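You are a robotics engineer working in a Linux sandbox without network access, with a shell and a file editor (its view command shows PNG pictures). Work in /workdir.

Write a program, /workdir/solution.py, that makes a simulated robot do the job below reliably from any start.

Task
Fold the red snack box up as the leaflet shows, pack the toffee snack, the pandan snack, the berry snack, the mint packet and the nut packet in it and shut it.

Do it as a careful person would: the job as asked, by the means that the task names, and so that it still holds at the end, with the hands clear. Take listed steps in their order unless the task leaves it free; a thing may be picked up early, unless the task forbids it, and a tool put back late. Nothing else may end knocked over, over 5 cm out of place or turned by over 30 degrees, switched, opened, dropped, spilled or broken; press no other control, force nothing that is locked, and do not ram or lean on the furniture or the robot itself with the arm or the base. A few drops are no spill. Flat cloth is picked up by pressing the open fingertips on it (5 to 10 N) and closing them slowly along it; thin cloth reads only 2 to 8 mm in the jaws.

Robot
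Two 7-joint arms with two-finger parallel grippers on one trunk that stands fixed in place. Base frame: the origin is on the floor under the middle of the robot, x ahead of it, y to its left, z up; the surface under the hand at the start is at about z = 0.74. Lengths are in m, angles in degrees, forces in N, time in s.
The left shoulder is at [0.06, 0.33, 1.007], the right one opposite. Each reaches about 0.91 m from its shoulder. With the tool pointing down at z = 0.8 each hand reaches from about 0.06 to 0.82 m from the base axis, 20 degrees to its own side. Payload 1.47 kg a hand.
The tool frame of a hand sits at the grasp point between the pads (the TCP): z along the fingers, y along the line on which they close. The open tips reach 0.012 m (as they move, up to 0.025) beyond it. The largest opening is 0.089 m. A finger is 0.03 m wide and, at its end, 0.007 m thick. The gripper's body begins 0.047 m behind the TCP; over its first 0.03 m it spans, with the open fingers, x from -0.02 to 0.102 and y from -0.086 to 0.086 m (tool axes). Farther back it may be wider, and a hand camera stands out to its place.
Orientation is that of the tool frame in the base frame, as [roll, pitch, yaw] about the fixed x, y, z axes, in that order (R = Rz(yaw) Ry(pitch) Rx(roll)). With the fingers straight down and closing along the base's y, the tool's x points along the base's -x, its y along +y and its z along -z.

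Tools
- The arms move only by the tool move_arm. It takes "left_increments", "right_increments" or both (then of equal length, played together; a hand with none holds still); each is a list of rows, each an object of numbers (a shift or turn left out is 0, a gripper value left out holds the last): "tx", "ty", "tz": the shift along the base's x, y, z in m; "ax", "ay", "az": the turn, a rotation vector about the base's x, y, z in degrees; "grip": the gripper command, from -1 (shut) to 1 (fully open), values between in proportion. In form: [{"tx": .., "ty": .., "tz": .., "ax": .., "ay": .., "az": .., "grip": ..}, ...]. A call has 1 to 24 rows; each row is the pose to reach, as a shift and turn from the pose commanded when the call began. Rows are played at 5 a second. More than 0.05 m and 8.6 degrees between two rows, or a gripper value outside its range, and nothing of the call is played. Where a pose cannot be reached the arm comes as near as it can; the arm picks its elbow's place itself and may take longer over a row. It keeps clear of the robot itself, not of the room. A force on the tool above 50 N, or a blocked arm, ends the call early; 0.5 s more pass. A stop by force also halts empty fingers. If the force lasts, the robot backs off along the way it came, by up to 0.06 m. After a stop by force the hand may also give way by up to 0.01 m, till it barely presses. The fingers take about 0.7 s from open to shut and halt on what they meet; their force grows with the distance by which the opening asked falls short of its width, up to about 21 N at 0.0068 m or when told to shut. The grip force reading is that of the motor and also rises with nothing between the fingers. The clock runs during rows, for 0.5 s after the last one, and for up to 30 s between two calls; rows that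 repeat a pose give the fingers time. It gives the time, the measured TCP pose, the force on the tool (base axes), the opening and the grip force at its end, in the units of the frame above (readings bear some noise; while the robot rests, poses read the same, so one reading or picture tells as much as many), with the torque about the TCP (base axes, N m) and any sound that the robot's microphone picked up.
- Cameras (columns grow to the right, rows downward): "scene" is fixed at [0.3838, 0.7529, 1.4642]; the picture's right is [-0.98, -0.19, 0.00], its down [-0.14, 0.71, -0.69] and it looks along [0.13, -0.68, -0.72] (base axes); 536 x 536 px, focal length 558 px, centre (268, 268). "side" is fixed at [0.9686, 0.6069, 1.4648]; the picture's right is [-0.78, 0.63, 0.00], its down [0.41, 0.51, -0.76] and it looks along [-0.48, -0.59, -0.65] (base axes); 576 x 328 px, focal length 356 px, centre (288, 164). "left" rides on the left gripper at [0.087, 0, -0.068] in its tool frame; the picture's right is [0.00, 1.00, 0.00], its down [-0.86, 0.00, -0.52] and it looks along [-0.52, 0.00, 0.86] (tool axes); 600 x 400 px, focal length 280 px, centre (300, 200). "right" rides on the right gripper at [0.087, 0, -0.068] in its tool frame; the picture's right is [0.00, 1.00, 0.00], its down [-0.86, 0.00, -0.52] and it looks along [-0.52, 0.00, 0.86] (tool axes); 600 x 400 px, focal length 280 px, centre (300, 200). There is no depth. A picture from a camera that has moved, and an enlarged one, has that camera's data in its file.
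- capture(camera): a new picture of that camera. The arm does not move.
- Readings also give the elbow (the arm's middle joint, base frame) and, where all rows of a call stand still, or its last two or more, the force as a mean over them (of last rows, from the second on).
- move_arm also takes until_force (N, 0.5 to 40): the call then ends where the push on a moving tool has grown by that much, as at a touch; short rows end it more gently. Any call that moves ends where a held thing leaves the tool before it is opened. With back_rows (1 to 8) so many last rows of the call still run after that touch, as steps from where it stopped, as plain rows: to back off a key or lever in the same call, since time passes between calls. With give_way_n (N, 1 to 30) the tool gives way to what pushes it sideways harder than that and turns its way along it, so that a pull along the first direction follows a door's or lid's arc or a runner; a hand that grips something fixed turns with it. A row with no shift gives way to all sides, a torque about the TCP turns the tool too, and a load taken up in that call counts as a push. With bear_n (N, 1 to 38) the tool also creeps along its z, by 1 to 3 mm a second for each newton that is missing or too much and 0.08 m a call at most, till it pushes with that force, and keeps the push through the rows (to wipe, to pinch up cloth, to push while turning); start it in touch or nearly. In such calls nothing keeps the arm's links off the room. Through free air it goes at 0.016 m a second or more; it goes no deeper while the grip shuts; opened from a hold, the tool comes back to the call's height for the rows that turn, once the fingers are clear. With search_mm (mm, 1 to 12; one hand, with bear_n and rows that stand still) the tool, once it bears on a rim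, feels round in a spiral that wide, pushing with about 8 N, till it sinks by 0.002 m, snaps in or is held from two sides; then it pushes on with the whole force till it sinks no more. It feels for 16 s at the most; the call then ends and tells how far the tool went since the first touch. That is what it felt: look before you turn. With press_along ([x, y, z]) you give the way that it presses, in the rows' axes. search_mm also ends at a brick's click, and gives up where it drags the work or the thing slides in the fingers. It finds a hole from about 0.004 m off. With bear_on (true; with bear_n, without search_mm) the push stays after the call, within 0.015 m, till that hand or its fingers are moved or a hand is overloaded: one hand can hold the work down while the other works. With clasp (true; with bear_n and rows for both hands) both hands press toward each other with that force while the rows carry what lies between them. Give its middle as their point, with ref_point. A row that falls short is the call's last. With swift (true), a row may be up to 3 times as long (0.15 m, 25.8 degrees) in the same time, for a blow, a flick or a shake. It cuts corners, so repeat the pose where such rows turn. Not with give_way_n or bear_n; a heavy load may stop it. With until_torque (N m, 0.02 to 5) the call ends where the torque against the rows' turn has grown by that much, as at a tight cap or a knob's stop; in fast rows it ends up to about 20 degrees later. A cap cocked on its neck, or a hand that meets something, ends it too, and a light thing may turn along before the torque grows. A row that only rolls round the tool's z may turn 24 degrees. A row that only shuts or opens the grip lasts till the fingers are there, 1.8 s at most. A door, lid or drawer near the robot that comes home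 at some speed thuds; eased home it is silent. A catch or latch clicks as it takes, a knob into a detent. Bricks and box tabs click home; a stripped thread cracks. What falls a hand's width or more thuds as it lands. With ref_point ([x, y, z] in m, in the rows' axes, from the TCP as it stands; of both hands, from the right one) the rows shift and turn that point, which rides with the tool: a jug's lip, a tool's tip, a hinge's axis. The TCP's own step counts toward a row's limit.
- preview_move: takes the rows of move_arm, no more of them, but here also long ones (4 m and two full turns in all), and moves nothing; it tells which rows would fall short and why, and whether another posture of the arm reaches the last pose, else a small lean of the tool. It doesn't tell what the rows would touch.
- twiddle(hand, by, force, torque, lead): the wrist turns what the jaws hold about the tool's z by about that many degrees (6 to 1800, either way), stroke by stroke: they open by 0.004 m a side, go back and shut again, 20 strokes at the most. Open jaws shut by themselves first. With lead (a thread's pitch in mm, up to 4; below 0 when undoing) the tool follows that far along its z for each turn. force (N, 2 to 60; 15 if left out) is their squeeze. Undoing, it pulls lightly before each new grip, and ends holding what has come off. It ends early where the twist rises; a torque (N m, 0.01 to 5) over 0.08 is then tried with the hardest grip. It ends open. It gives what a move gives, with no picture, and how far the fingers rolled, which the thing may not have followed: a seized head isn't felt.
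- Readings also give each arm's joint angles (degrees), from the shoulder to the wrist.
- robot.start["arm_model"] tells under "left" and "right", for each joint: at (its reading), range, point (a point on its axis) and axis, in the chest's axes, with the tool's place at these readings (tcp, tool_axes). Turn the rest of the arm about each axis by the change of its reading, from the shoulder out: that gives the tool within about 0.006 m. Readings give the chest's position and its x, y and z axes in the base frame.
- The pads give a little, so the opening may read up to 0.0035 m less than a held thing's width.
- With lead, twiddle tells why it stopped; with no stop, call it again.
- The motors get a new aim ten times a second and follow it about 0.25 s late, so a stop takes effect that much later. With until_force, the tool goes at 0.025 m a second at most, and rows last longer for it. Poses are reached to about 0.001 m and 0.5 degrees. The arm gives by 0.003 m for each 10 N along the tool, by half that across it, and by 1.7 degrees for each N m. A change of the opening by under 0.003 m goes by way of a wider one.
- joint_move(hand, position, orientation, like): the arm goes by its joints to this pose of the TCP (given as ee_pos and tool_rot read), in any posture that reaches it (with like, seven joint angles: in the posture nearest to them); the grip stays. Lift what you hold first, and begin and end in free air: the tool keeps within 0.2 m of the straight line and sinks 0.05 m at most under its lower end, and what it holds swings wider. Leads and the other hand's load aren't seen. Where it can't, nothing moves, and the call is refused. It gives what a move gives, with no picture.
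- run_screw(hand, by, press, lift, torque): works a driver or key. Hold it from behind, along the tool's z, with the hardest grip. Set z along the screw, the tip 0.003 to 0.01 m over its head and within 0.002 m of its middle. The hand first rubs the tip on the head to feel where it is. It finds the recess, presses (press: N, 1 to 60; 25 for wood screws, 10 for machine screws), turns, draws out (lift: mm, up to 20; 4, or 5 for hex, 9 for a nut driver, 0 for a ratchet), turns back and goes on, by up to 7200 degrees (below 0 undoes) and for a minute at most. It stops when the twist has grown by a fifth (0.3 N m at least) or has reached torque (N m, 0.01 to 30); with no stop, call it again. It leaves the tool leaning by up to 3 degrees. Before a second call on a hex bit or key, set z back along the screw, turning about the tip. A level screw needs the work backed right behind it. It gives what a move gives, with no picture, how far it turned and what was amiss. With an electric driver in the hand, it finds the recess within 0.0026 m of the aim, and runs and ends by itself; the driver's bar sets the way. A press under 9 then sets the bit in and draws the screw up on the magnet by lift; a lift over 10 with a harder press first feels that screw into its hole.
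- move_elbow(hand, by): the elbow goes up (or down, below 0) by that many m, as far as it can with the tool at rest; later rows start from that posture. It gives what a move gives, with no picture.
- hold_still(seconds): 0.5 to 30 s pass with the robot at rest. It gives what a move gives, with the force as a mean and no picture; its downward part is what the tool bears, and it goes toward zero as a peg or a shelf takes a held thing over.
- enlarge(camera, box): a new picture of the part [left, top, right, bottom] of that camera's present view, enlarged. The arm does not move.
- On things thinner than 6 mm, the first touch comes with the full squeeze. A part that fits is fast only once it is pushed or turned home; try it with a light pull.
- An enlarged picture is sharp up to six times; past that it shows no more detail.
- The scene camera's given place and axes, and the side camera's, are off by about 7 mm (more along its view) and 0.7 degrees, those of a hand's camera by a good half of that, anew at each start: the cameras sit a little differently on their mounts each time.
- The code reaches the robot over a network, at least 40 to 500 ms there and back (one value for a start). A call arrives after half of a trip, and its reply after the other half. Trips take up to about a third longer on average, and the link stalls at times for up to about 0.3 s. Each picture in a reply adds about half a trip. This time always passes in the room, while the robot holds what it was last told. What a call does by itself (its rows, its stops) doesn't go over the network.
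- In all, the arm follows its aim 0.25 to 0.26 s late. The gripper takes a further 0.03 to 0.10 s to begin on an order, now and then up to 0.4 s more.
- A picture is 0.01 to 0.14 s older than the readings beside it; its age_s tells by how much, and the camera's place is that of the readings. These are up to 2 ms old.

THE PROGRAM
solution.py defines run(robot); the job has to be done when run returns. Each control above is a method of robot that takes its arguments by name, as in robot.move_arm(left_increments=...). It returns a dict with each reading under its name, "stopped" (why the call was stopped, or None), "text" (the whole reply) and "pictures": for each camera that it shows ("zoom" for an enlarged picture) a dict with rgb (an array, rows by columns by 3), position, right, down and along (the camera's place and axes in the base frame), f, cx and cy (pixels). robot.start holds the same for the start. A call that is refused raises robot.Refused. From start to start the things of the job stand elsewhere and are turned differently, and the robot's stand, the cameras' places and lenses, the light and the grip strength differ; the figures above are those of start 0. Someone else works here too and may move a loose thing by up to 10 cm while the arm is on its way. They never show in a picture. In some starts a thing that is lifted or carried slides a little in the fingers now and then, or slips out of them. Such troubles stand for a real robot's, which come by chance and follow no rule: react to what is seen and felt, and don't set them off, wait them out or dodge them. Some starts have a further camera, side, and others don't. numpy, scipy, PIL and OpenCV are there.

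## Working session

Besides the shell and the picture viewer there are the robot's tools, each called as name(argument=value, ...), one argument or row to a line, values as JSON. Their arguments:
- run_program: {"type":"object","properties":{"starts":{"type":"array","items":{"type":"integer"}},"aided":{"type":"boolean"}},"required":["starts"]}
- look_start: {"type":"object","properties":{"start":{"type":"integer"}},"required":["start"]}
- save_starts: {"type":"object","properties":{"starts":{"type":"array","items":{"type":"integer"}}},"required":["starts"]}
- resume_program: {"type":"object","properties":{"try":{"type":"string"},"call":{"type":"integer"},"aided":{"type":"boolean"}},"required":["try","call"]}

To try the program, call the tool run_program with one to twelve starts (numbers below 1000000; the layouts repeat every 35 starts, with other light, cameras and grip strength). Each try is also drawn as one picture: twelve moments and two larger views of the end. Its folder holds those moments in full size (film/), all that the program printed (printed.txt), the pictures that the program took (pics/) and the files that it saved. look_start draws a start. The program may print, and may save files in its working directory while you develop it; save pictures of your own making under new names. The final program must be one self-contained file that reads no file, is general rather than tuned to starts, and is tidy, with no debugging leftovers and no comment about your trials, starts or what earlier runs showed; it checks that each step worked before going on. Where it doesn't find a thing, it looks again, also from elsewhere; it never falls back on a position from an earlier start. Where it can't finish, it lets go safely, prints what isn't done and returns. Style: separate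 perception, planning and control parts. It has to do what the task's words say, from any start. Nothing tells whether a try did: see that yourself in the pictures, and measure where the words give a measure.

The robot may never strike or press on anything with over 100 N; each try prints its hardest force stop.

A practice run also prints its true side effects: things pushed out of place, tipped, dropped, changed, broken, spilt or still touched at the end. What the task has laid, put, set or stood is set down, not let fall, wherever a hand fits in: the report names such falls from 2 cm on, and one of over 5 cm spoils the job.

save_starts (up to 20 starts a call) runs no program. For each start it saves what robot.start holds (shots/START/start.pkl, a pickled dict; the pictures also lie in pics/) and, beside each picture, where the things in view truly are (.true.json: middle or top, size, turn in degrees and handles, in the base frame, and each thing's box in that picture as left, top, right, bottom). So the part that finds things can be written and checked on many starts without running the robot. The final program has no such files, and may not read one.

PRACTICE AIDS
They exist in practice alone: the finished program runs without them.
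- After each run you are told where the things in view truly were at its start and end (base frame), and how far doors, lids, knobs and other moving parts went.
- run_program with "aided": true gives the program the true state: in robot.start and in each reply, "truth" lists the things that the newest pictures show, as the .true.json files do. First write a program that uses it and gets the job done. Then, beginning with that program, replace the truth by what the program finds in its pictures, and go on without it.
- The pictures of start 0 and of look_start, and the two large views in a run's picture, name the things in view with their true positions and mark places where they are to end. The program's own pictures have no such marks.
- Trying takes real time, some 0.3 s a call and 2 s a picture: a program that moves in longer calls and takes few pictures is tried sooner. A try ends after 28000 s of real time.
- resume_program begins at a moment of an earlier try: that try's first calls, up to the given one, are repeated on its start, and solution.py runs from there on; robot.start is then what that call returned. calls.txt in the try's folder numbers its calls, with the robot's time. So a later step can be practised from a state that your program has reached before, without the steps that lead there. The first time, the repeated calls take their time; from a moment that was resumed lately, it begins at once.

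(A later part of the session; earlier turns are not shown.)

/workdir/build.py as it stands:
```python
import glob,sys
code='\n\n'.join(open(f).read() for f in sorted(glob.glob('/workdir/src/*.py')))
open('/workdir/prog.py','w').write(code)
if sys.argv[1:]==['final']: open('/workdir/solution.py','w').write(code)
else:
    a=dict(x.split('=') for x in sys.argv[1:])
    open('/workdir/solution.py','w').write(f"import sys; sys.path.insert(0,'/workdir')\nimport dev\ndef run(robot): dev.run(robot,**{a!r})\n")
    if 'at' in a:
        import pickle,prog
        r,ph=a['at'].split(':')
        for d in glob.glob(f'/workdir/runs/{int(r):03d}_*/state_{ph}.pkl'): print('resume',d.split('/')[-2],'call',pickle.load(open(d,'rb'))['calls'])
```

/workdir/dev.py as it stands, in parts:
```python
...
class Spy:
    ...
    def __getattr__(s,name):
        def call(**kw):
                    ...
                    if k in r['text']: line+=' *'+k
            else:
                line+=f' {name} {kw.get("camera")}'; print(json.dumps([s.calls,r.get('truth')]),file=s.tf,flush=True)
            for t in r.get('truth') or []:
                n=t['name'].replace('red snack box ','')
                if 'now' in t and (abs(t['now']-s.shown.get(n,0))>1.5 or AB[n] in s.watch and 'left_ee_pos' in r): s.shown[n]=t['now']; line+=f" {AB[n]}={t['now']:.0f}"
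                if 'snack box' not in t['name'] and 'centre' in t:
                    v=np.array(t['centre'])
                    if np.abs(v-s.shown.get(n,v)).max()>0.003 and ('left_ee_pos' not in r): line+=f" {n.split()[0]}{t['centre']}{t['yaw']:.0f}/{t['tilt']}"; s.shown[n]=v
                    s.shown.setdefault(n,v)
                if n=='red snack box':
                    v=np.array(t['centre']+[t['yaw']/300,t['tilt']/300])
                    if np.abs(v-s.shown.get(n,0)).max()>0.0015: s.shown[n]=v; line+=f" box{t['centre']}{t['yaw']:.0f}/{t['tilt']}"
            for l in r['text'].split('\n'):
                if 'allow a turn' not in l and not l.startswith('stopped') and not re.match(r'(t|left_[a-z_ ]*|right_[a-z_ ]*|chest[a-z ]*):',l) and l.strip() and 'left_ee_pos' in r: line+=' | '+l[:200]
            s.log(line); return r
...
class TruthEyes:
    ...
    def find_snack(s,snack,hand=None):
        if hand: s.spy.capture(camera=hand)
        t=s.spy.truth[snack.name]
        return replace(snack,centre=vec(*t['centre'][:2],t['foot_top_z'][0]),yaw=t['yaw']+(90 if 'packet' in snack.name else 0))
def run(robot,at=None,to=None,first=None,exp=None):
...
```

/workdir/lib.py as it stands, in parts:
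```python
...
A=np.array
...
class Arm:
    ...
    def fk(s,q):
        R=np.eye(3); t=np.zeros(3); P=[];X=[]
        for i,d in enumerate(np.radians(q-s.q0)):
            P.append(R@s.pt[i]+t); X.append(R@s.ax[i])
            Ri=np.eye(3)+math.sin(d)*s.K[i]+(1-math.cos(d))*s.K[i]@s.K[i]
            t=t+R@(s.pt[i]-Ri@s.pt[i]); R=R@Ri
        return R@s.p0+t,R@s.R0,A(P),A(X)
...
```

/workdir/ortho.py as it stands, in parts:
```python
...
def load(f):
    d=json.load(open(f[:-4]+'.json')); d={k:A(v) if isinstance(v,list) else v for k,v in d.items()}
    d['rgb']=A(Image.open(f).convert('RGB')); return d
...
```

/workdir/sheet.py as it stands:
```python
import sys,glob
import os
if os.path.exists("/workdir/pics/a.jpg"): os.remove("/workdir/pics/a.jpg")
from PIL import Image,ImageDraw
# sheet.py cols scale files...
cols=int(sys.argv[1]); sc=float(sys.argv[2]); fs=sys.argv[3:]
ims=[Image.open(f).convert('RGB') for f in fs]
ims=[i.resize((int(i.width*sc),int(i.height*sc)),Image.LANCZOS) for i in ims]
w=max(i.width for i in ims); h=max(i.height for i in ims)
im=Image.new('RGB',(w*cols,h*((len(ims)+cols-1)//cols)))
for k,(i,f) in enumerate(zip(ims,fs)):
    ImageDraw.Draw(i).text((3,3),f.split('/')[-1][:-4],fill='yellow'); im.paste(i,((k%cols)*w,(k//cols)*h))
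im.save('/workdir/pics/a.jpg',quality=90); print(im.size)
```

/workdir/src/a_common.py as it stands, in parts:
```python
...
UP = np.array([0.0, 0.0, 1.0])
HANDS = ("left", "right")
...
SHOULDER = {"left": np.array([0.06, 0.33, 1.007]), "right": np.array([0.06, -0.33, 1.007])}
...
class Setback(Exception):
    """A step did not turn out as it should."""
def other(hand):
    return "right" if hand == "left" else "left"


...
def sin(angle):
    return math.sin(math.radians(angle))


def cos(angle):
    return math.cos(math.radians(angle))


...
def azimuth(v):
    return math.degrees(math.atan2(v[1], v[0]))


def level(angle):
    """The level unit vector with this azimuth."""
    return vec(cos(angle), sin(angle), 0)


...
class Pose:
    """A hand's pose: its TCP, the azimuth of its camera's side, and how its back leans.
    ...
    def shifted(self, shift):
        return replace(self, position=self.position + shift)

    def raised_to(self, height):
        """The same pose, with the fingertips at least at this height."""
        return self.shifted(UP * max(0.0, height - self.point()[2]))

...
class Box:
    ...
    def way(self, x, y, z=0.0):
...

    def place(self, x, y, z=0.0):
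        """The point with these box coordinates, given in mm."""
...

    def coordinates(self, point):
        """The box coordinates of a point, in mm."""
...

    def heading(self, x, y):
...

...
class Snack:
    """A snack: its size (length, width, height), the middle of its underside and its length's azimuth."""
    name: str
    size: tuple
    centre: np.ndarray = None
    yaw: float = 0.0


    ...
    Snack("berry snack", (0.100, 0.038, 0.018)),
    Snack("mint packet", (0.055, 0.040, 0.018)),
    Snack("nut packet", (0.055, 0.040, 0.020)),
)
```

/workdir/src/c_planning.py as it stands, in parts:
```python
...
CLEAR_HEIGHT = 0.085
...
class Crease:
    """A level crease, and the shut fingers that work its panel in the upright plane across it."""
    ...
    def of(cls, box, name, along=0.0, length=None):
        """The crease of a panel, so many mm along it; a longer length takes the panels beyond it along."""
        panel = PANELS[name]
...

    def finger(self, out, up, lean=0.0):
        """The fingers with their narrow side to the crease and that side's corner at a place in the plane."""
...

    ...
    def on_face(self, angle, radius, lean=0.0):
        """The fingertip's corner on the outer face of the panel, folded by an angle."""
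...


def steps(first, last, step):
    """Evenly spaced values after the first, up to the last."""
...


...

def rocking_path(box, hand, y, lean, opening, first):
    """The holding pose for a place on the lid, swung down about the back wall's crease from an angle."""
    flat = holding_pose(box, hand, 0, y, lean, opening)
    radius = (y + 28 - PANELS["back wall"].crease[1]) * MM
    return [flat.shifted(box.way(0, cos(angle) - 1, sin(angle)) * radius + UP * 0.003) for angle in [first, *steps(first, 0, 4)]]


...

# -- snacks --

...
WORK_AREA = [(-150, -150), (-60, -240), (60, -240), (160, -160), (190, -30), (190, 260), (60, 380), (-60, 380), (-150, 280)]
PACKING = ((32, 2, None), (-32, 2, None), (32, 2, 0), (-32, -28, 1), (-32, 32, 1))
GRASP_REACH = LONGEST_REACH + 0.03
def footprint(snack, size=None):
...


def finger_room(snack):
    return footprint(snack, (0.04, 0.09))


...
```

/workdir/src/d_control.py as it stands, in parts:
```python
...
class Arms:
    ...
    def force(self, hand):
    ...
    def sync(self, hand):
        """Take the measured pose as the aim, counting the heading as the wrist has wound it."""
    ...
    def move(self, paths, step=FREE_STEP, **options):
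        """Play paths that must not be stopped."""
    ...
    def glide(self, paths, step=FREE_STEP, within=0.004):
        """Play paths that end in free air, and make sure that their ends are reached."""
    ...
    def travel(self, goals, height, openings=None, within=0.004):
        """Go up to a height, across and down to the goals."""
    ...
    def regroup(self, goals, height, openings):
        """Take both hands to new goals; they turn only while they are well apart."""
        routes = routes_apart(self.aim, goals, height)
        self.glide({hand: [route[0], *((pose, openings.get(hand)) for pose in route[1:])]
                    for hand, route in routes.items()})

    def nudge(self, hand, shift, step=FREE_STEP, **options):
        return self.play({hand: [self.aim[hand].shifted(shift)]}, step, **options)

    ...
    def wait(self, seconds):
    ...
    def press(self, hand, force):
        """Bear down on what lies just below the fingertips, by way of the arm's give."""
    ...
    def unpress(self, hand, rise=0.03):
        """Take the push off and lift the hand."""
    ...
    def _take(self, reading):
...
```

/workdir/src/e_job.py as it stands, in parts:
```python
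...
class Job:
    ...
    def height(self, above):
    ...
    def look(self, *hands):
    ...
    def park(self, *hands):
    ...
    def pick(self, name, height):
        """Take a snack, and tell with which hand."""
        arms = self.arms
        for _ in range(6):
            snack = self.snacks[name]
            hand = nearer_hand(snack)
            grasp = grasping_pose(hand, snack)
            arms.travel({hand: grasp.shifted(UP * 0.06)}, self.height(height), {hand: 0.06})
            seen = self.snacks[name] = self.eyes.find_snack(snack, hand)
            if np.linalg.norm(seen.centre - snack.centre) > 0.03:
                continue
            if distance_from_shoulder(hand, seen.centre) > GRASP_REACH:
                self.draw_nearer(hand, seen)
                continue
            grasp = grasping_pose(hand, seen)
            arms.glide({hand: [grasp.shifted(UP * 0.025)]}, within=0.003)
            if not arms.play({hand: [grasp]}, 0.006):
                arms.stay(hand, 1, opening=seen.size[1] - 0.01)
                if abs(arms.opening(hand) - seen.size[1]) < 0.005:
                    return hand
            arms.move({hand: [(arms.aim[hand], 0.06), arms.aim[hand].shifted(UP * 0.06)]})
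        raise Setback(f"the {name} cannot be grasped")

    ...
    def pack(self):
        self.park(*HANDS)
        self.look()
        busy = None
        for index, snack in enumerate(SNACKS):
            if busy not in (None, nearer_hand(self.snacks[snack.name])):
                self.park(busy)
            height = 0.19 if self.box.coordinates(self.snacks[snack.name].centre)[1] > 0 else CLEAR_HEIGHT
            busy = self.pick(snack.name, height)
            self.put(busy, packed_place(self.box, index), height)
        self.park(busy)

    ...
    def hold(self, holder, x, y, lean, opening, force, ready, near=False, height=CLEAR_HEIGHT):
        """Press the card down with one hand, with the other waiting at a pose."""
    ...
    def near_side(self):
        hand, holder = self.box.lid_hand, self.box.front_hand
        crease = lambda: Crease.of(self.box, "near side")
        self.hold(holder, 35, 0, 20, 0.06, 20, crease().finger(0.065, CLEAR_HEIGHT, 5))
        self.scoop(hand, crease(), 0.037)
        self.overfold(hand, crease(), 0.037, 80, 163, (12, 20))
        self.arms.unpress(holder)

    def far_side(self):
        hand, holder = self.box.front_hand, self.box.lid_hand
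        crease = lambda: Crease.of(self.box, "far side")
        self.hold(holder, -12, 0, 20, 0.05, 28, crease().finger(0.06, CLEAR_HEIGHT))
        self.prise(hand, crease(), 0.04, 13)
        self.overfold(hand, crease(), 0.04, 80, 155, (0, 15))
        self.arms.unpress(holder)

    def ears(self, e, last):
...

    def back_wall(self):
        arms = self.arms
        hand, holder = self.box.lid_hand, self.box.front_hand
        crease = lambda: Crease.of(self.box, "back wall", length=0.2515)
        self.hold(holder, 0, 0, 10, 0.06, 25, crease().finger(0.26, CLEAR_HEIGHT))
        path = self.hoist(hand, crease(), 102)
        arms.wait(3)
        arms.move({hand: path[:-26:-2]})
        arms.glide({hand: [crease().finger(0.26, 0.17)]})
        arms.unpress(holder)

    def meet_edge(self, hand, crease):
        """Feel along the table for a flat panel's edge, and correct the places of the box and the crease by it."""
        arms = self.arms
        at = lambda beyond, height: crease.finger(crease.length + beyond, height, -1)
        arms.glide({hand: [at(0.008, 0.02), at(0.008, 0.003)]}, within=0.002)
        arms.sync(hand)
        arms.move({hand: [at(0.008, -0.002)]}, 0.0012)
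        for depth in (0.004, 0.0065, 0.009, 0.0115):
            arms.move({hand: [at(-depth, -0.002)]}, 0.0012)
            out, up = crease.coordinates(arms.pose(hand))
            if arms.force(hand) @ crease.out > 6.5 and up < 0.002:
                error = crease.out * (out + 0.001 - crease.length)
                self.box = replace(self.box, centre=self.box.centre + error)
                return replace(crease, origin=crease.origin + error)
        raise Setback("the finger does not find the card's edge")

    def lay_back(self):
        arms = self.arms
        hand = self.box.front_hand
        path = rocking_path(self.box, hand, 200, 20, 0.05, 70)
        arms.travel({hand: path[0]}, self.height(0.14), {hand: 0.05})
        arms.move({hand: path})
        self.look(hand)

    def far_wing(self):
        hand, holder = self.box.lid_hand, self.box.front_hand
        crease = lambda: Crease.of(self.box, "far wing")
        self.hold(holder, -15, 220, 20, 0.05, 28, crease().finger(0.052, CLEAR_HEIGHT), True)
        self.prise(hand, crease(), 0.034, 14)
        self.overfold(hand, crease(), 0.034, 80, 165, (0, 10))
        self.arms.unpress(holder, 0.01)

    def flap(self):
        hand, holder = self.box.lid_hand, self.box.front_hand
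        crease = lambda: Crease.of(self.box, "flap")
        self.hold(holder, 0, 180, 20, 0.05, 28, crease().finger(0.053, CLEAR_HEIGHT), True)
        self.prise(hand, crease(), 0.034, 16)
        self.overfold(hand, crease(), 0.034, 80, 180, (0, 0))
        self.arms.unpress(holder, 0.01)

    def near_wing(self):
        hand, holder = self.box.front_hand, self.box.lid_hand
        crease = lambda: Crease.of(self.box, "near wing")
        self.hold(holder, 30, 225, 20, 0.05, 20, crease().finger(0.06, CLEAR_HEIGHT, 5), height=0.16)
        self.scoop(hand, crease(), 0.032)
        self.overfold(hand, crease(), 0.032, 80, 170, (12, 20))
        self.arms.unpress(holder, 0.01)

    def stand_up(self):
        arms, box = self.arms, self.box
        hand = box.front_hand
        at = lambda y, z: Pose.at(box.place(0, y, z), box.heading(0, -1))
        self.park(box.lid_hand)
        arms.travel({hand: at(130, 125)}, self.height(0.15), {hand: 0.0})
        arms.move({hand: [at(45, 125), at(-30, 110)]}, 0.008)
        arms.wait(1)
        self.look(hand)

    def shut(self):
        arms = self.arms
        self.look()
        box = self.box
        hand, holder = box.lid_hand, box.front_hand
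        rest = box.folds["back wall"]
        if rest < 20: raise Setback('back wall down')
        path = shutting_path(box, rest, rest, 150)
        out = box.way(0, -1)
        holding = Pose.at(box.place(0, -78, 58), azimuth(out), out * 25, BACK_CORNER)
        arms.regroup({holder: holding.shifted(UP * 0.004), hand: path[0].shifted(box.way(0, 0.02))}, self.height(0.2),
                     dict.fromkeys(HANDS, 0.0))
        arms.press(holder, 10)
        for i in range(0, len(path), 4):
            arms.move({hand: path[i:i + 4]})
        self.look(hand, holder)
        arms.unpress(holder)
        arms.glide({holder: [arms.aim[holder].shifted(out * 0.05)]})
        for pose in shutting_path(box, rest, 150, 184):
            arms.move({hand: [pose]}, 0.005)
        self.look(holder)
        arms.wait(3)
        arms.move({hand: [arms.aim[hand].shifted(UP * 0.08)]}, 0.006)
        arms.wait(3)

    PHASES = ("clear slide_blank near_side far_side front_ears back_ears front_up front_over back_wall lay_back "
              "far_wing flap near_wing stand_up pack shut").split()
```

```bash
cd /workdir && ls runs/056_start33 runs/056_start33/film runs/056_start33/pics | head -120; python tr.py 56:33 'shut|stand_up' | tail -30
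```

```text
runs/056_start33:
calls.txt
film
film.png
pics
printed.txt
solution.py
state_back_ears.pkl
state_back_wall.pkl
state_clear.pkl
state_far_side.pkl
state_far_wing.pkl
state_flap.pkl
state_front_ears.pkl
state_front_over.pkl
state_front_up.pkl
state_lay_back.pkl
state_near_side.pkl
state_near_wing.pkl
state_pack.pkl
state_slide_blank.pkl
state_stand_up.pkl
trace.txt
truth.jsonl

runs/056_start33/film:
00_0s.png
01_26s.png
02_75s.png
03_106s.png
04_156s.png
05_217s.png
06_327s.png
07_427s.png
08_486s.png
09_540s.png
10_665s.png
11_672s.png

runs/056_start33/pics:
000_left.json
000_left.png
000_right.json
000_right.png
000_scene.json
000_scene.png
000_side.json
000_side.png
001_scene.json
001_scene.png
002_scene.json
002_scene.png
010_scene.json
010_scene.png
015_scene.json
015_scene.png
022_left.json
022_left.png
023_scene.json
023_scene.png
043_right.json
043_right.png
045_scene.json
045_scene.png
071_right.json
071_right.png
072_scene.json
072_scene.png
092_left.json
092_left.png
093_scene.json
093_scene.png
112_right.json
112_right.png
113_scene.json
113_scene.png
160_left.json
160_left.png
161_scene.json
161_scene.png
190_right.json
190_right.png
191_scene.json
191_scene.png
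196_left.json
196_left.png
197_scene.json
197_scene.png
219_left.json
219_left.png
220_scene.json
220_scene.png
242_right.json
242_right.png
243_scene.json
243_scene.png
260_right.json
260_right.png
261_scene.json
261_scene.png
263_scene.json
263_scene.png
265_right.json
265_right.png
274_right.json
274_right.png
278_right.json
278_right.png
287_right.json
287_right.png
289_right.json
289_right.png
295_right.json
295_right.png
303_right.json
303_right.png
306_left.json
306_left.png
316_left.json
316_left.png
219 travel.glide t523 R(-52,167,149.0)
220 travel.glide t527 R(1,130,124.5)
221 stand_up t532 R(1,-29,110.7) I=98
222 stand_up.wait t534
== stand_up lw=94 L=12 fl=101 lbe=83 B=13 lfe=90 I=98 T=81 rw=97 F=90 rfe=90 rs=89 ls=89 rbe=83
```

```bash
cd /workdir && python tr.py 56:0 18-34 q; ls runs/056_start0/film; python sheet.py 2 1 $(ls runs/056_start0/film/* | tail -2)
```

```text
18 slide_blank t39 L(-118,-84,56.0) R(-140,222,54.4) rq[112,24,-80,138,36,44,92] box[0.431, 0.09, 0.742]-177/0
20 travel.glide t41 L(3,-105,6.0) R(4,199,7.7) rq[92,32,-61,131,45,41,85]
21 slide_blank t44 L(-9,-105,2.5)f(1.8,-0.5,7.9) R(-28,196,2.8)f(4.7,0.9,13.1) rq[99,29,-64,138,46,37,87] box[0.418, 0.09, 0.742]-178/0
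22 slide_blank t45 L(-14,-106,58.4) R(-35,197,56.1) rq[114,23,-81,138,34,43,94]
24 regroup.glide t51 L(25,-148,87.5)w60 R(-113,176,84.3) rq[163,30,-116,152,35,45,-56]
25 regroup.glide t56 L(37,15,12.8)w60 R(-171,0,83.6) rq[147,37,-83,130,43,51,-146]
26 hold.press t59 L(36,15,8.1)w61f(-0.8,1.0,9.5)
27 hold.press t61
30 scoop.glide t63 R(-175,1,21.0) rq[143,42,-72,133,51,40,-147]
31 scoop.glide t65 R(-174,1,-28.1) rq[133,44,-59,132,55,32,-149]
32 near_side.scoop t70 R(-117,0,33.9)f(-2.4,-0.6,-2.1) rq[131,40,-69,128,46,40,-150] rs=77
33 near_side.overfold t73 R(-77,-1,23.4)f(-0.9,-1.0,2.7) rq[129,46,-66,128,48,31,-150] STOP row 13 (left hand): the force on the tool passed its limit at 50 N (t box[0.42
00_0s.png
01_0s.png
02_12s.png
03_23s.png
04_27s.png
05_39s.png
06_45s.png
07_51s.png
08_56s.png
09_61s.png
10_74s.png
11_74s.png
(1280, 400)
```

View /workdir/pics/a.jpg

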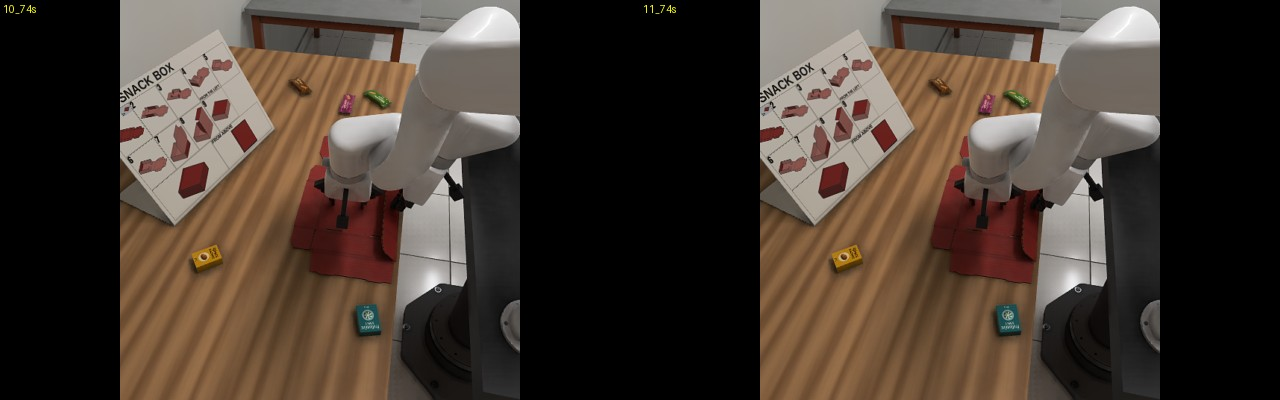

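```bash
cd /workdir && for s in 3 1 33 4; do echo "# $s"; grep -E "capture" runs/056_start$s/trace.txt | grep -E "put" | tail -5 | cut -c1-170; grep -E "box\[" runs/056_start$s/trace.txt | tail -1 | grep -o "box\[.*" | cut -c1-60; done; ls runs/056_start3/pics | tail -8; python - <<'E'
import pickle,numpy as np
from lib import *
d=pickle.load(open('shots/0/start.pkl','rb'))
R=Arm(d,'right'); p,_,P,X=R.fk(A([129,46,-66,128,48,31,-150.])); print(np.round(p,3)); print(np.round(P,3))
E
```

```text
# 3
252 pack.put capture right toffee[0.51, -0.005, 0.752]92/0
264 pack.put capture right pandan[0.447, -0.011, 0.752]92/0
274 pack.put capture right berry[0.512, -0.008, 0.77]-88/0
294 pack.put capture left mint[0.449, -0.041, 0.77]2/0
307 pack.put capture left nut[0.447, 0.042, 0.764]7/25
box[0.48, -0.011, 0.742]2/0
# 1
249 pack.put capture right toffee[0.454, -0.006, 0.752]-90/0
259 pack.put capture right pandan[0.394, -0.005, 0.752]-90/0
269 pack.put capture right berry[0.456, -0.006, 0.77]89/0
281 pack.put capture left mint[0.392, -0.035, 0.77]-180/0
292 pack.put capture left nut[0.392, 0.026, 0.771]-180/0
box[0.425, -0.007, 0.741]0/0 L=11
# 33
237 pack.put capture right toffee[0.526, -0.123, 0.752]93/0
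249 pack.put capture right pandan[0.462, -0.127, 0.752]-87/0
264 pack.put capture right berry[0.526, -0.125, 0.77]93/0
276 pack.put capture left mint[0.463, -0.156, 0.77]3/0
287 pack.put capture left nut[0.459, -0.099, 0.771]3/0
box[0.493, -0.127, 0.741]3/0 L=12
# 4
246 pack.put capture right toffee[0.56, 0.003, 0.752]-86/0
256 pack.put capture right pandan[0.496, -0.001, 0.752]-86/0
266 pack.put capture right berry[0.56, 0.002, 0.77]-86/0
284 pack.put capture left mint[0.498, -0.032, 0.77]4/0
295 pack.put capture left nut[0.495, 0.026, 0.771]4/0
box[0.529, -0.002, 0.741]4/0 L=24 fl=86 B=22
338_left.json
338_left.png
349_left.json
349_left.png
352_scene.json
352_scene.png
353_scene.json
353_scene.png
[0.335 0.087 0.788]
[[ 0.06  -0.33   1.007]
 [ 0.06  -0.33   1.007]
 [-0.073 -0.166  1.21 ]
 [-0.045 -0.124  1.195]
 [ 0.192  0.044  0.998]
 [ 0.192  0.044  0.998]
 [ 0.285  0.086  0.929]]
```

```bash
cd /workdir && sed -n '/^2[4-9] /p;/^3[0-4] /p' runs/056_start0/trace.txt | cut -c1-420; grep -l "passed its limit" runs/0*/trace.txt | while read f; do echo $f; grep -B2 "passed its limit" $f | cut -c1-230; done | tail -40
```

```text
24 hold.regroup.glide t51 L(25,-148,87.5)w60 R(-113,176,84.3) rq[163,30,-116,152,35,45,-56]
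25 hold.regroup.glide t56 L(37,15,12.8)w60 R(-171,0,83.6) rq[147,37,-83,130,43,51,-146]
26 near_side.hold.press t59 L(36,15,8.1)w61f(-0.8,1.0,9.5)
27 near_side.hold.press t61 L(36,15,7.7)w63f(-2.5,1.4,22.2)
28 near_side.hold.look capture right
29 near_side.hold.look capture scene
30 near_side.scoop.glide t63 L(36,15,7.7)w63f(-1.9,1.0,20.4) R(-175,1,21.0) rq[143,42,-72,133,51,40,-147]
31 near_side.scoop.glide t65 L(36,15,7.7)w63f(-2.1,-0.9,21.3) R(-174,1,-28.1) rq[133,44,-59,132,55,32,-149]
32 near_side.scoop t70 L(36,15,7.7)w63f(-2.6,0.8,21.6) R(-117,0,33.9)f(-2.4,-0.6,-2.1) rq[131,40,-69,128,46,40,-150] rs=77
33 near_side.overfold t73 R(-77,-1,23.4)f(-0.9,-1.0,2.7) rq[129,46,-66,128,48,31,-150] STOP stopped in row 13 (left hand): the force on the tool passed its limit at 50 N (t box[0.422, 0.09, 0.741]-179/0 rs=134 | stops so far: 1, the hardest at 50 N
34  capture scene
runs/048_start3/trace.txt
107 front_up t230 L(2,20,7.3)w53f(-5.1,2.7,33.3) R(-112,-37,76.0) ls=88
108 front_up.glide t232 L(2,19,7.3)w54f(-4.3,5.0,33.6) R(-82,-218,70.6)
109 front_up.scoop.glide t233 L(1,20,8.5)w50f(-1.3,3.0,4.5) R(-82,-206,-2.1)f(-0.8,-1.0,2.3) STOP stopped in row 4 (right hand): the force on the tool passed its limit at 50 N (t box[0.434, -0.079, 0.741]1/0 | stops so far: 1, the
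SETBACK a move was stopped: stopped in row 4 (right hand): the force on the tool passed its limit at 50 N (the readings are from after the stop); the commanded pose is now the measured one
runs/054_start0/trace.txt
125 front_over t277 L(1,-27,38.9)f(-3.9,5.1,17.5) R(1,25,7.3)w53f(-3.1,1.9,28.0) I=108 T=19
126 front_over t279 L(2,-31,32.2)f(-10.0,12.7,27.9) R(1,24,7.5)w54f(-1.1,3.5,25.1) I=111 T=26
127 front_over t280 L(3,-37,29.3)f(0.4,1.6,2.1) STOP stopped in row 3 (right hand): the force on the tool passed its limit at 50 N (t box[0.428, 0.093, 0.741]-179/0 I=113 rs=85 | stops so far: 1, the hardest at 50 N
SETBACK a move was stopped: stopped in row 3 (right hand): the force on the tool passed its limit at 50 N (the readings are from after the stop); the commanded pose is now the measured one
runs/054_start1/trace.txt
115 front_over t236 L(1,24,7.7)w53f(-4.1,7.8,27.0) R(2,-29,39.3)f(-10.0,10.8,37.1) I=108 T=19 F=89 rfe=89 lfe=89
116 front_over t237 L(1,21,7.4)w53f(-0.3,0.4,26.0) R(4,-36,34.5)f(-3.0,18.7,28.1) box[0.426, 0.002, 0.741]0/0 I=110 T=26
117 front_over t238 L(2,21,8.3)w50f(0.3,3.0,3.8) R(4,-38,33.2)f(0.5,0.3,2.9) STOP stopped in row 3 (left hand): the force on the tool passed its limit at 50 N (th box[0.425, -0.006, 0.741]0/0 T=23 ls=85 | stops so far: 1, the hard
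SETBACK a move was stopped: stopped in row 3 (left hand): the force on the tool passed its limit at 50 N (the readings are from after the stop); the commanded pose is now the measured one
runs/054_start12/trace.txt
== pack lfe=90 ls=89 lw=94 T=82 F=90 I=97 lbe=83 fl=101 rfe=90 rs=89 rw=99 rbe=83
281 shut.look capture scene
282 shut.regroup.glide t631 L(3,306,6.5)f(0.4,-1.2,0.9) R(-1,-91,85.9) rq[126,-31,-119,120,-3,43,94] STOP stopped in row 24 (left hand): the force on the tool passed its limit at 77 N (t | stops so far: 1, the hardest at 77 N
SETBACK a move was stopped: stopped in row 24 (left hand): the force on the tool passed its limit at 77 N (the readings are from after the stop); the commanded pose is now the measured one
runs/054_start16/trace.txt
103 front_over t253 L(2,-32,36.7)f(-7.3,8.6,21.9) R(2,23,7.7)w52f(-2.1,5.6,26.3) I=109 T=22 F=89 rfe=89 lfe=89 rs=83
104 front_over t254 L(3,-39,31.1)f(-1.2,16.6,16.6) R(2,20,7.4)w52f(-0.6,-0.1,23.2) box[0.523, 0.053, 0.741]178/0 I=113 T=28
105 front_over t256 L(3,-43,29.8)f(1.1,0.5,1.8) R(2,19,8.8)w49f(0.5,-0.6,2.2) STOP stopped in row 2 (right hand): the force on the tool passed its limit at 50 N (t box[0.522, 0.058, 0.741]179/0 rs=85 | stops so far: 1, the hardest
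SETBACK a move was stopped: stopped in row 2 (right hand): the force on the tool passed its limit at 50 N (the readings are from after the stop); the commanded pose is now the measured one
runs/054_start2/trace.txt
== pack lw=94 lfe=90 lbe=86 ls=89 fl=101 F=90 T=80 I=99 rfe=90 rw=99 rs=89 rbe=82
281 shut.look capture scene
282 shut.regroup.glide t598 L(0,305,6.3)f(-0.7,1.1,3.1) R(-1,-93,86.5) rq[125,-24,-105,136,1,30,107] STOP stopped in row 24 (left hand): the force on the tool passed its limit at 60 N (t | stops so far: 1, the hardest at 60 N
SETBACK a move was stopped: stopped in row 24 (left hand): the force on the tool passed its limit at 60 N (the readings are from after the stop); the commanded pose is now the measured one
runs/054_start3/trace.txt
== pack lfe=90 lw=94 lbe=82 ls=89 T=80 I=100 F=90 fl=101 rfe=90 rw=98 rs=89 rbe=83
289 shut.look capture scene
290 shut.regroup.glide t628 L(-2,305,6.4)f(-0.8,-0.2,1.3) R(-0,-91,93.2) rq[120,-21,-100,137,6,31,102] STOP stopped in row 24 (left hand): the force on the tool passed its limit at 50 N (t | stops so far: 1, the hardest at 50 N
SETBACK a move was stopped: stopped in row 24 (left hand): the force on the tool passed its limit at 50 N (the readings are from after the stop); the commanded pose is now the measured one
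runs/056_start0/trace.txt
31 near_side.scoop.glide t65 L(36,15,7.7)w63f(-2.1,-0.9,21.3) R(-174,1,-28.1) rq[133,44,-59,132,55,32,-149]
32 near_side.scoop t70 L(36,15,7.7)w63f(-2.6,0.8,21.6) R(-117,0,33.9)f(-2.4,-0.6,-2.1) rq[131,40,-69,128,46,40,-150] rs=77
33 near_side.overfold t73 R(-77,-1,23.4)f(-0.9,-1.0,2.7) rq[129,46,-66,128,48,31,-150] STOP stopped in row 13 (left hand): the force on the tool passed its limit at 50 N (t box[0.422, 0.09, 0.741]-179/0 rs=134 | stops so far: 1, t
SETBACK a move was stopped: stopped in row 13 (left hand): the force on the tool passed its limit at 50 N (the readings are from after the stop); the commanded pose is now the measured one
```

```bash
cd /workdir
python - <<'E'
import re
def sub(f,a,b):
    s=open(f).read(); assert s.count(a)==1,(f,a,s.count(a)); open(f,'w').write(s.replace(a,b))
def cut(f,a,b,new):
    s=open(f).read(); i=s.index(a); j=s.index(b,i) if b else len(s); open(f,'w').write(s[:i]+new+s[j:])
A,C,D,E='src/a_common.py','src/c_planning.py','src/d_control.py','src/e_job.py'
sub(A,'(0.055, 0.040, 0.018)','(0.040, 0.055, 0.018)'); sub(A,'(0.055, 0.040, 0.020)','(0.040, 0.055, 0.020)')
sub(A,"its size (length, width, height), the middle of its underside and its length's azimuth.","its size (along its axis, between the jaws, up), the middle of its underside and its axis' azimuth.")
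sub('dev.py',"t['yaw']+(90 if 'packet' in snack.name else 0)","t['yaw']")
sub(C,'PACKING = ((32, 2, None), (-32, 2, None), (32, 2, 0), (-32, -28, 1), (-32, 32, 1))','PACKING = ((35, 10, None), (-33, 10, None), (35, 10, 0), (-33, -12.5, 1), (-33, 32.5, 1))')
sub(C,'return footprint(snack, (0.04, 0.09))','return footprint(snack, (0.04, snack.size[1] + 0.05))')
cut(C,'def rocking_path','# -- snacks --','''def tipping_path(crease, angles, push):
    """A fingertip on the front wall, turning the tray about the back wall's crease."""
    radius = crease.length - push
    return [crease.finger(radius * cos(a) - 0.025 * sin(a), radius * sin(a) + 0.025 * cos(a), np.interp(a, [0, 40], [8, 0]))
            for a in angles]


def rearing_lid_path(box, rest):
    """A finger under the lid's far edge, which rears the back wall from its rest to the upright."""
    crease = Crease.of(box, "back wall", length=0.206)
    path = []
    for angle in [rest - 12, *steps(rest - 12, 84, 4)]:
        lean = np.interp(angle, [50, 85], [25, 0])
        depth = np.interp(angle, [rest, 84], [0.03, 0.024])
        path.append(crease.finger(crease.length * cos(angle) - depth * sin(lean),
                                  max(0.02, crease.length * sin(angle) - depth * cos(lean)), lean))
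    return path


def shutting_path(box, first, last):
    """A finger on the lid's outer face, tipping it forward over the upright back wall."""
    hinge = Crease(box.place(0, 81.5, 52), box.way(0, 1), 0.153)
    return [hinge.on_face(angle, np.interp(angle, [90, 150], [0.13, 0.125]), np.interp(angle, [110, 150], [0, 10]))
            for angle in steps(first, last, 5)]


''')
sub(D,'''    def nudge(''','''    def raise_elbows(self, hands):
        """Bring elbows that have wandered sideways back up, where the arms keep clear of each other."""
        for hand in hands:
            sideways = level(azimuth(self.aim[hand].wrist - SHOULDER[hand]) + 90)
            if abs((self.reading[f"{hand}_elbow"] - SHOULDER[hand]) @ sideways) > 0.07:
                aim = self.aim[hand]
                self._take(self.robot.move_elbow(hand=hand, by=0.3))
                self.sync(hand)
                self.glide({hand: [aim]})

    def nudge(''')
sub(D,'''        self.glide({hand: [route[0], *((pose, openings.get(hand)) for pose in route[1:])]
                    for hand, route in routes.items()})''','''        self.glide({hand: [route[0], *((pose, openings.get(hand)) for pose in route[1:-1])]
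                    for hand, route in routes.items()}, within=0.01)
        self.raise_elbows(HANDS)
        self.glide({hand: route[-1:] for hand, route in routes.items()})''')
sub(E,'{hand: 0.06})\n            seen','{hand: snack.size[1] + 0.022})\n            seen')
sub(E,'[(arms.aim[hand], 0.06), arms','[(arms.aim[hand], seen.size[1] + 0.022), arms')
sub(E,'height = 0.19 if','height = 0.21 if')
sub(E,'self.hold(holder, 35, 0, 20, 0.06, 20,','self.hold(holder, 35, 0, 20, 0.0, 20,')
sub(E,'self.hold(holder, -12, 0, 20, 0.05, 28,','self.hold(holder, -12, 0, 20, 0.0, 28,')
cut(E,'    def back_wall(self):','    def far_wing','''    def back_wall(self):
        """Fold the back wall's crease by holding that wall down and tipping the tray up against it."""
        arms, box = self.arms, self.box
        hand, holder = box.front_hand, box.lid_hand
        crease = lambda: Crease(self.box.place(0, 81.5), self.box.way(0, -1), 0.1645)
        holding = Pose.at(box.place(0, 107, 6.7), box.heading(1, 0), box.way(0, 1) * 35)
        arms.regroup({holder: holding.shifted(UP * 0.003), hand: crease().finger(0.175, CLEAR_HEIGHT, 8)},
                     self.height(CLEAR_HEIGHT), dict.fromkeys(HANDS, 0.0))
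        arms.press(holder, 28)
        self.look(hand)
        path = tipping_path(crease(), [0, 1, 2.5, *steps(2.5, 86, 3)], 0.006)
        arms.glide({hand: [path[0].shifted(crease().out * 0.014)]}, within=0.002)
        arms.move({hand: path[:1]}, 0.002)
        for i in range(0, len(path), 8):
            arms.move({hand: path[i:i + 8]})
        arms.move({hand: [*path[:12:-2], *tipping_path(crease(), [42], -0.03)]})
        arms.glide({hand: [arms.aim[hand].raised_to(self.height(0.2))]})
        arms.unpress(holder, 0.005)
        arms.glide({holder: [arms.aim[holder].shifted(box.way(0, 0.1, 0.1))]})
        self.look(hand)

    def meet_edge(self, hand, crease):
        """Feel along the table for a flat panel's edge, and correct the places of the box and the crease by it."""
        arms = self.arms
        at = lambda beyond, height: crease.finger(crease.length + beyond, height, -1)
        arms.glide({hand: [at(0.008, 0.02), at(0.008, 0.003)]}, within=0.002)
        arms.sync(hand)
        arms.move({hand: [at(0.008, -0.002)]}, 0.0012)
        for depth in (0.004, 0.0065, 0.009, 0.0115):
            arms.move({hand: [at(-depth, -0.002)]}, 0.0012)
            out, up = crease.coordinates(arms.pose(hand))
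            if arms.force(hand) @ crease.out > 6.5 and up < 0.002:
                error = crease.out * (out + 0.001 - crease.length)
                self.box = replace(self.box, centre=self.box.centre + error)
                return replace(crease, origin=crease.origin + error)
        raise Setback("the finger does not find the card's edge")

''')
sub(E,'self.hold(holder, -15, 220, 20, 0.05, 28, crease().finger(0.052, CLEAR_HEIGHT), True)','self.hold(holder, -15, 220, 20, 0.0, 28, crease().finger(0.052, CLEAR_HEIGHT), height=0.19)')
sub(E,'self.hold(holder, 0, 180, 20, 0.05, 28,','self.hold(holder, 0, 190, 20, 0.0, 28,')
sub(E,'self.hold(holder, 30, 225, 20, 0.05, 20, crease().finger(0.06, CLEAR_HEIGHT, 5), height=0.16)','self.hold(holder, 30, 220, 20, 0.0, 20, crease().finger(0.06, CLEAR_HEIGHT, 5), height=0.19)')
cut(E,'    def stand_up',None,'''    def stand_up(self):
        arms, box = self.arms, self.box
        hand = box.front_hand
        at = lambda y, z: Pose.at(box.place(0, y, z), box.heading(0, -1))
        self.park(box.lid_hand)
        arms.travel({hand: at(75, 115)}, self.height(0.19), {hand: 0.0})
        arms.move({hand: [at(-40, 105)]}, 0.005)
        arms.wait(1)
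        self.look(hand)

    def shut(self):
        arms = self.arms
        self.look()
        box = self.box
        hand, holder = box.lid_hand, box.front_hand
        path = rearing_lid_path(box, box.folds["back wall"]) + shutting_path(box, 90, 150)
        out = box.way(0, -1)
        holding = Pose.at(box.place(0, -83, 54.5), azimuth(out), out * 20)
        arms.regroup({holder: holding.shifted(UP * 0.003), hand: path[0].shifted(box.way(0, 0.03))}, self.height(0.22),
                     dict.fromkeys(HANDS, 0.0))
        arms.press(holder, 12)
        for i in range(0, len(path), 4):
            arms.move({hand: path[i:i + 4]})
        self.look(hand, holder)
        arms.unpress(holder, 0.01)
        arms.glide({holder: [arms.aim[holder].shifted(out * 0.07)]})
        for pose in shutting_path(box, 150, 184):
            arms.move({hand: [pose]}, 0.005)
        self.look(holder)
        arms.wait(3)
        arms.move({hand: [arms.aim[hand].shifted(UP * 0.02)]}, 0.004)
        arms.move({hand: [arms.aim[hand].shifted(UP * 0.08)]}, 0.01)
        arms.wait(3)

    PHASES = ("clear slide_blank near_side far_side front_ears back_ears front_up front_over back_wall "
              "far_wing flap near_wing stand_up pack shut").split()
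''')
E
python build.py && python -c "import prog"
```

```text
(no output)
```

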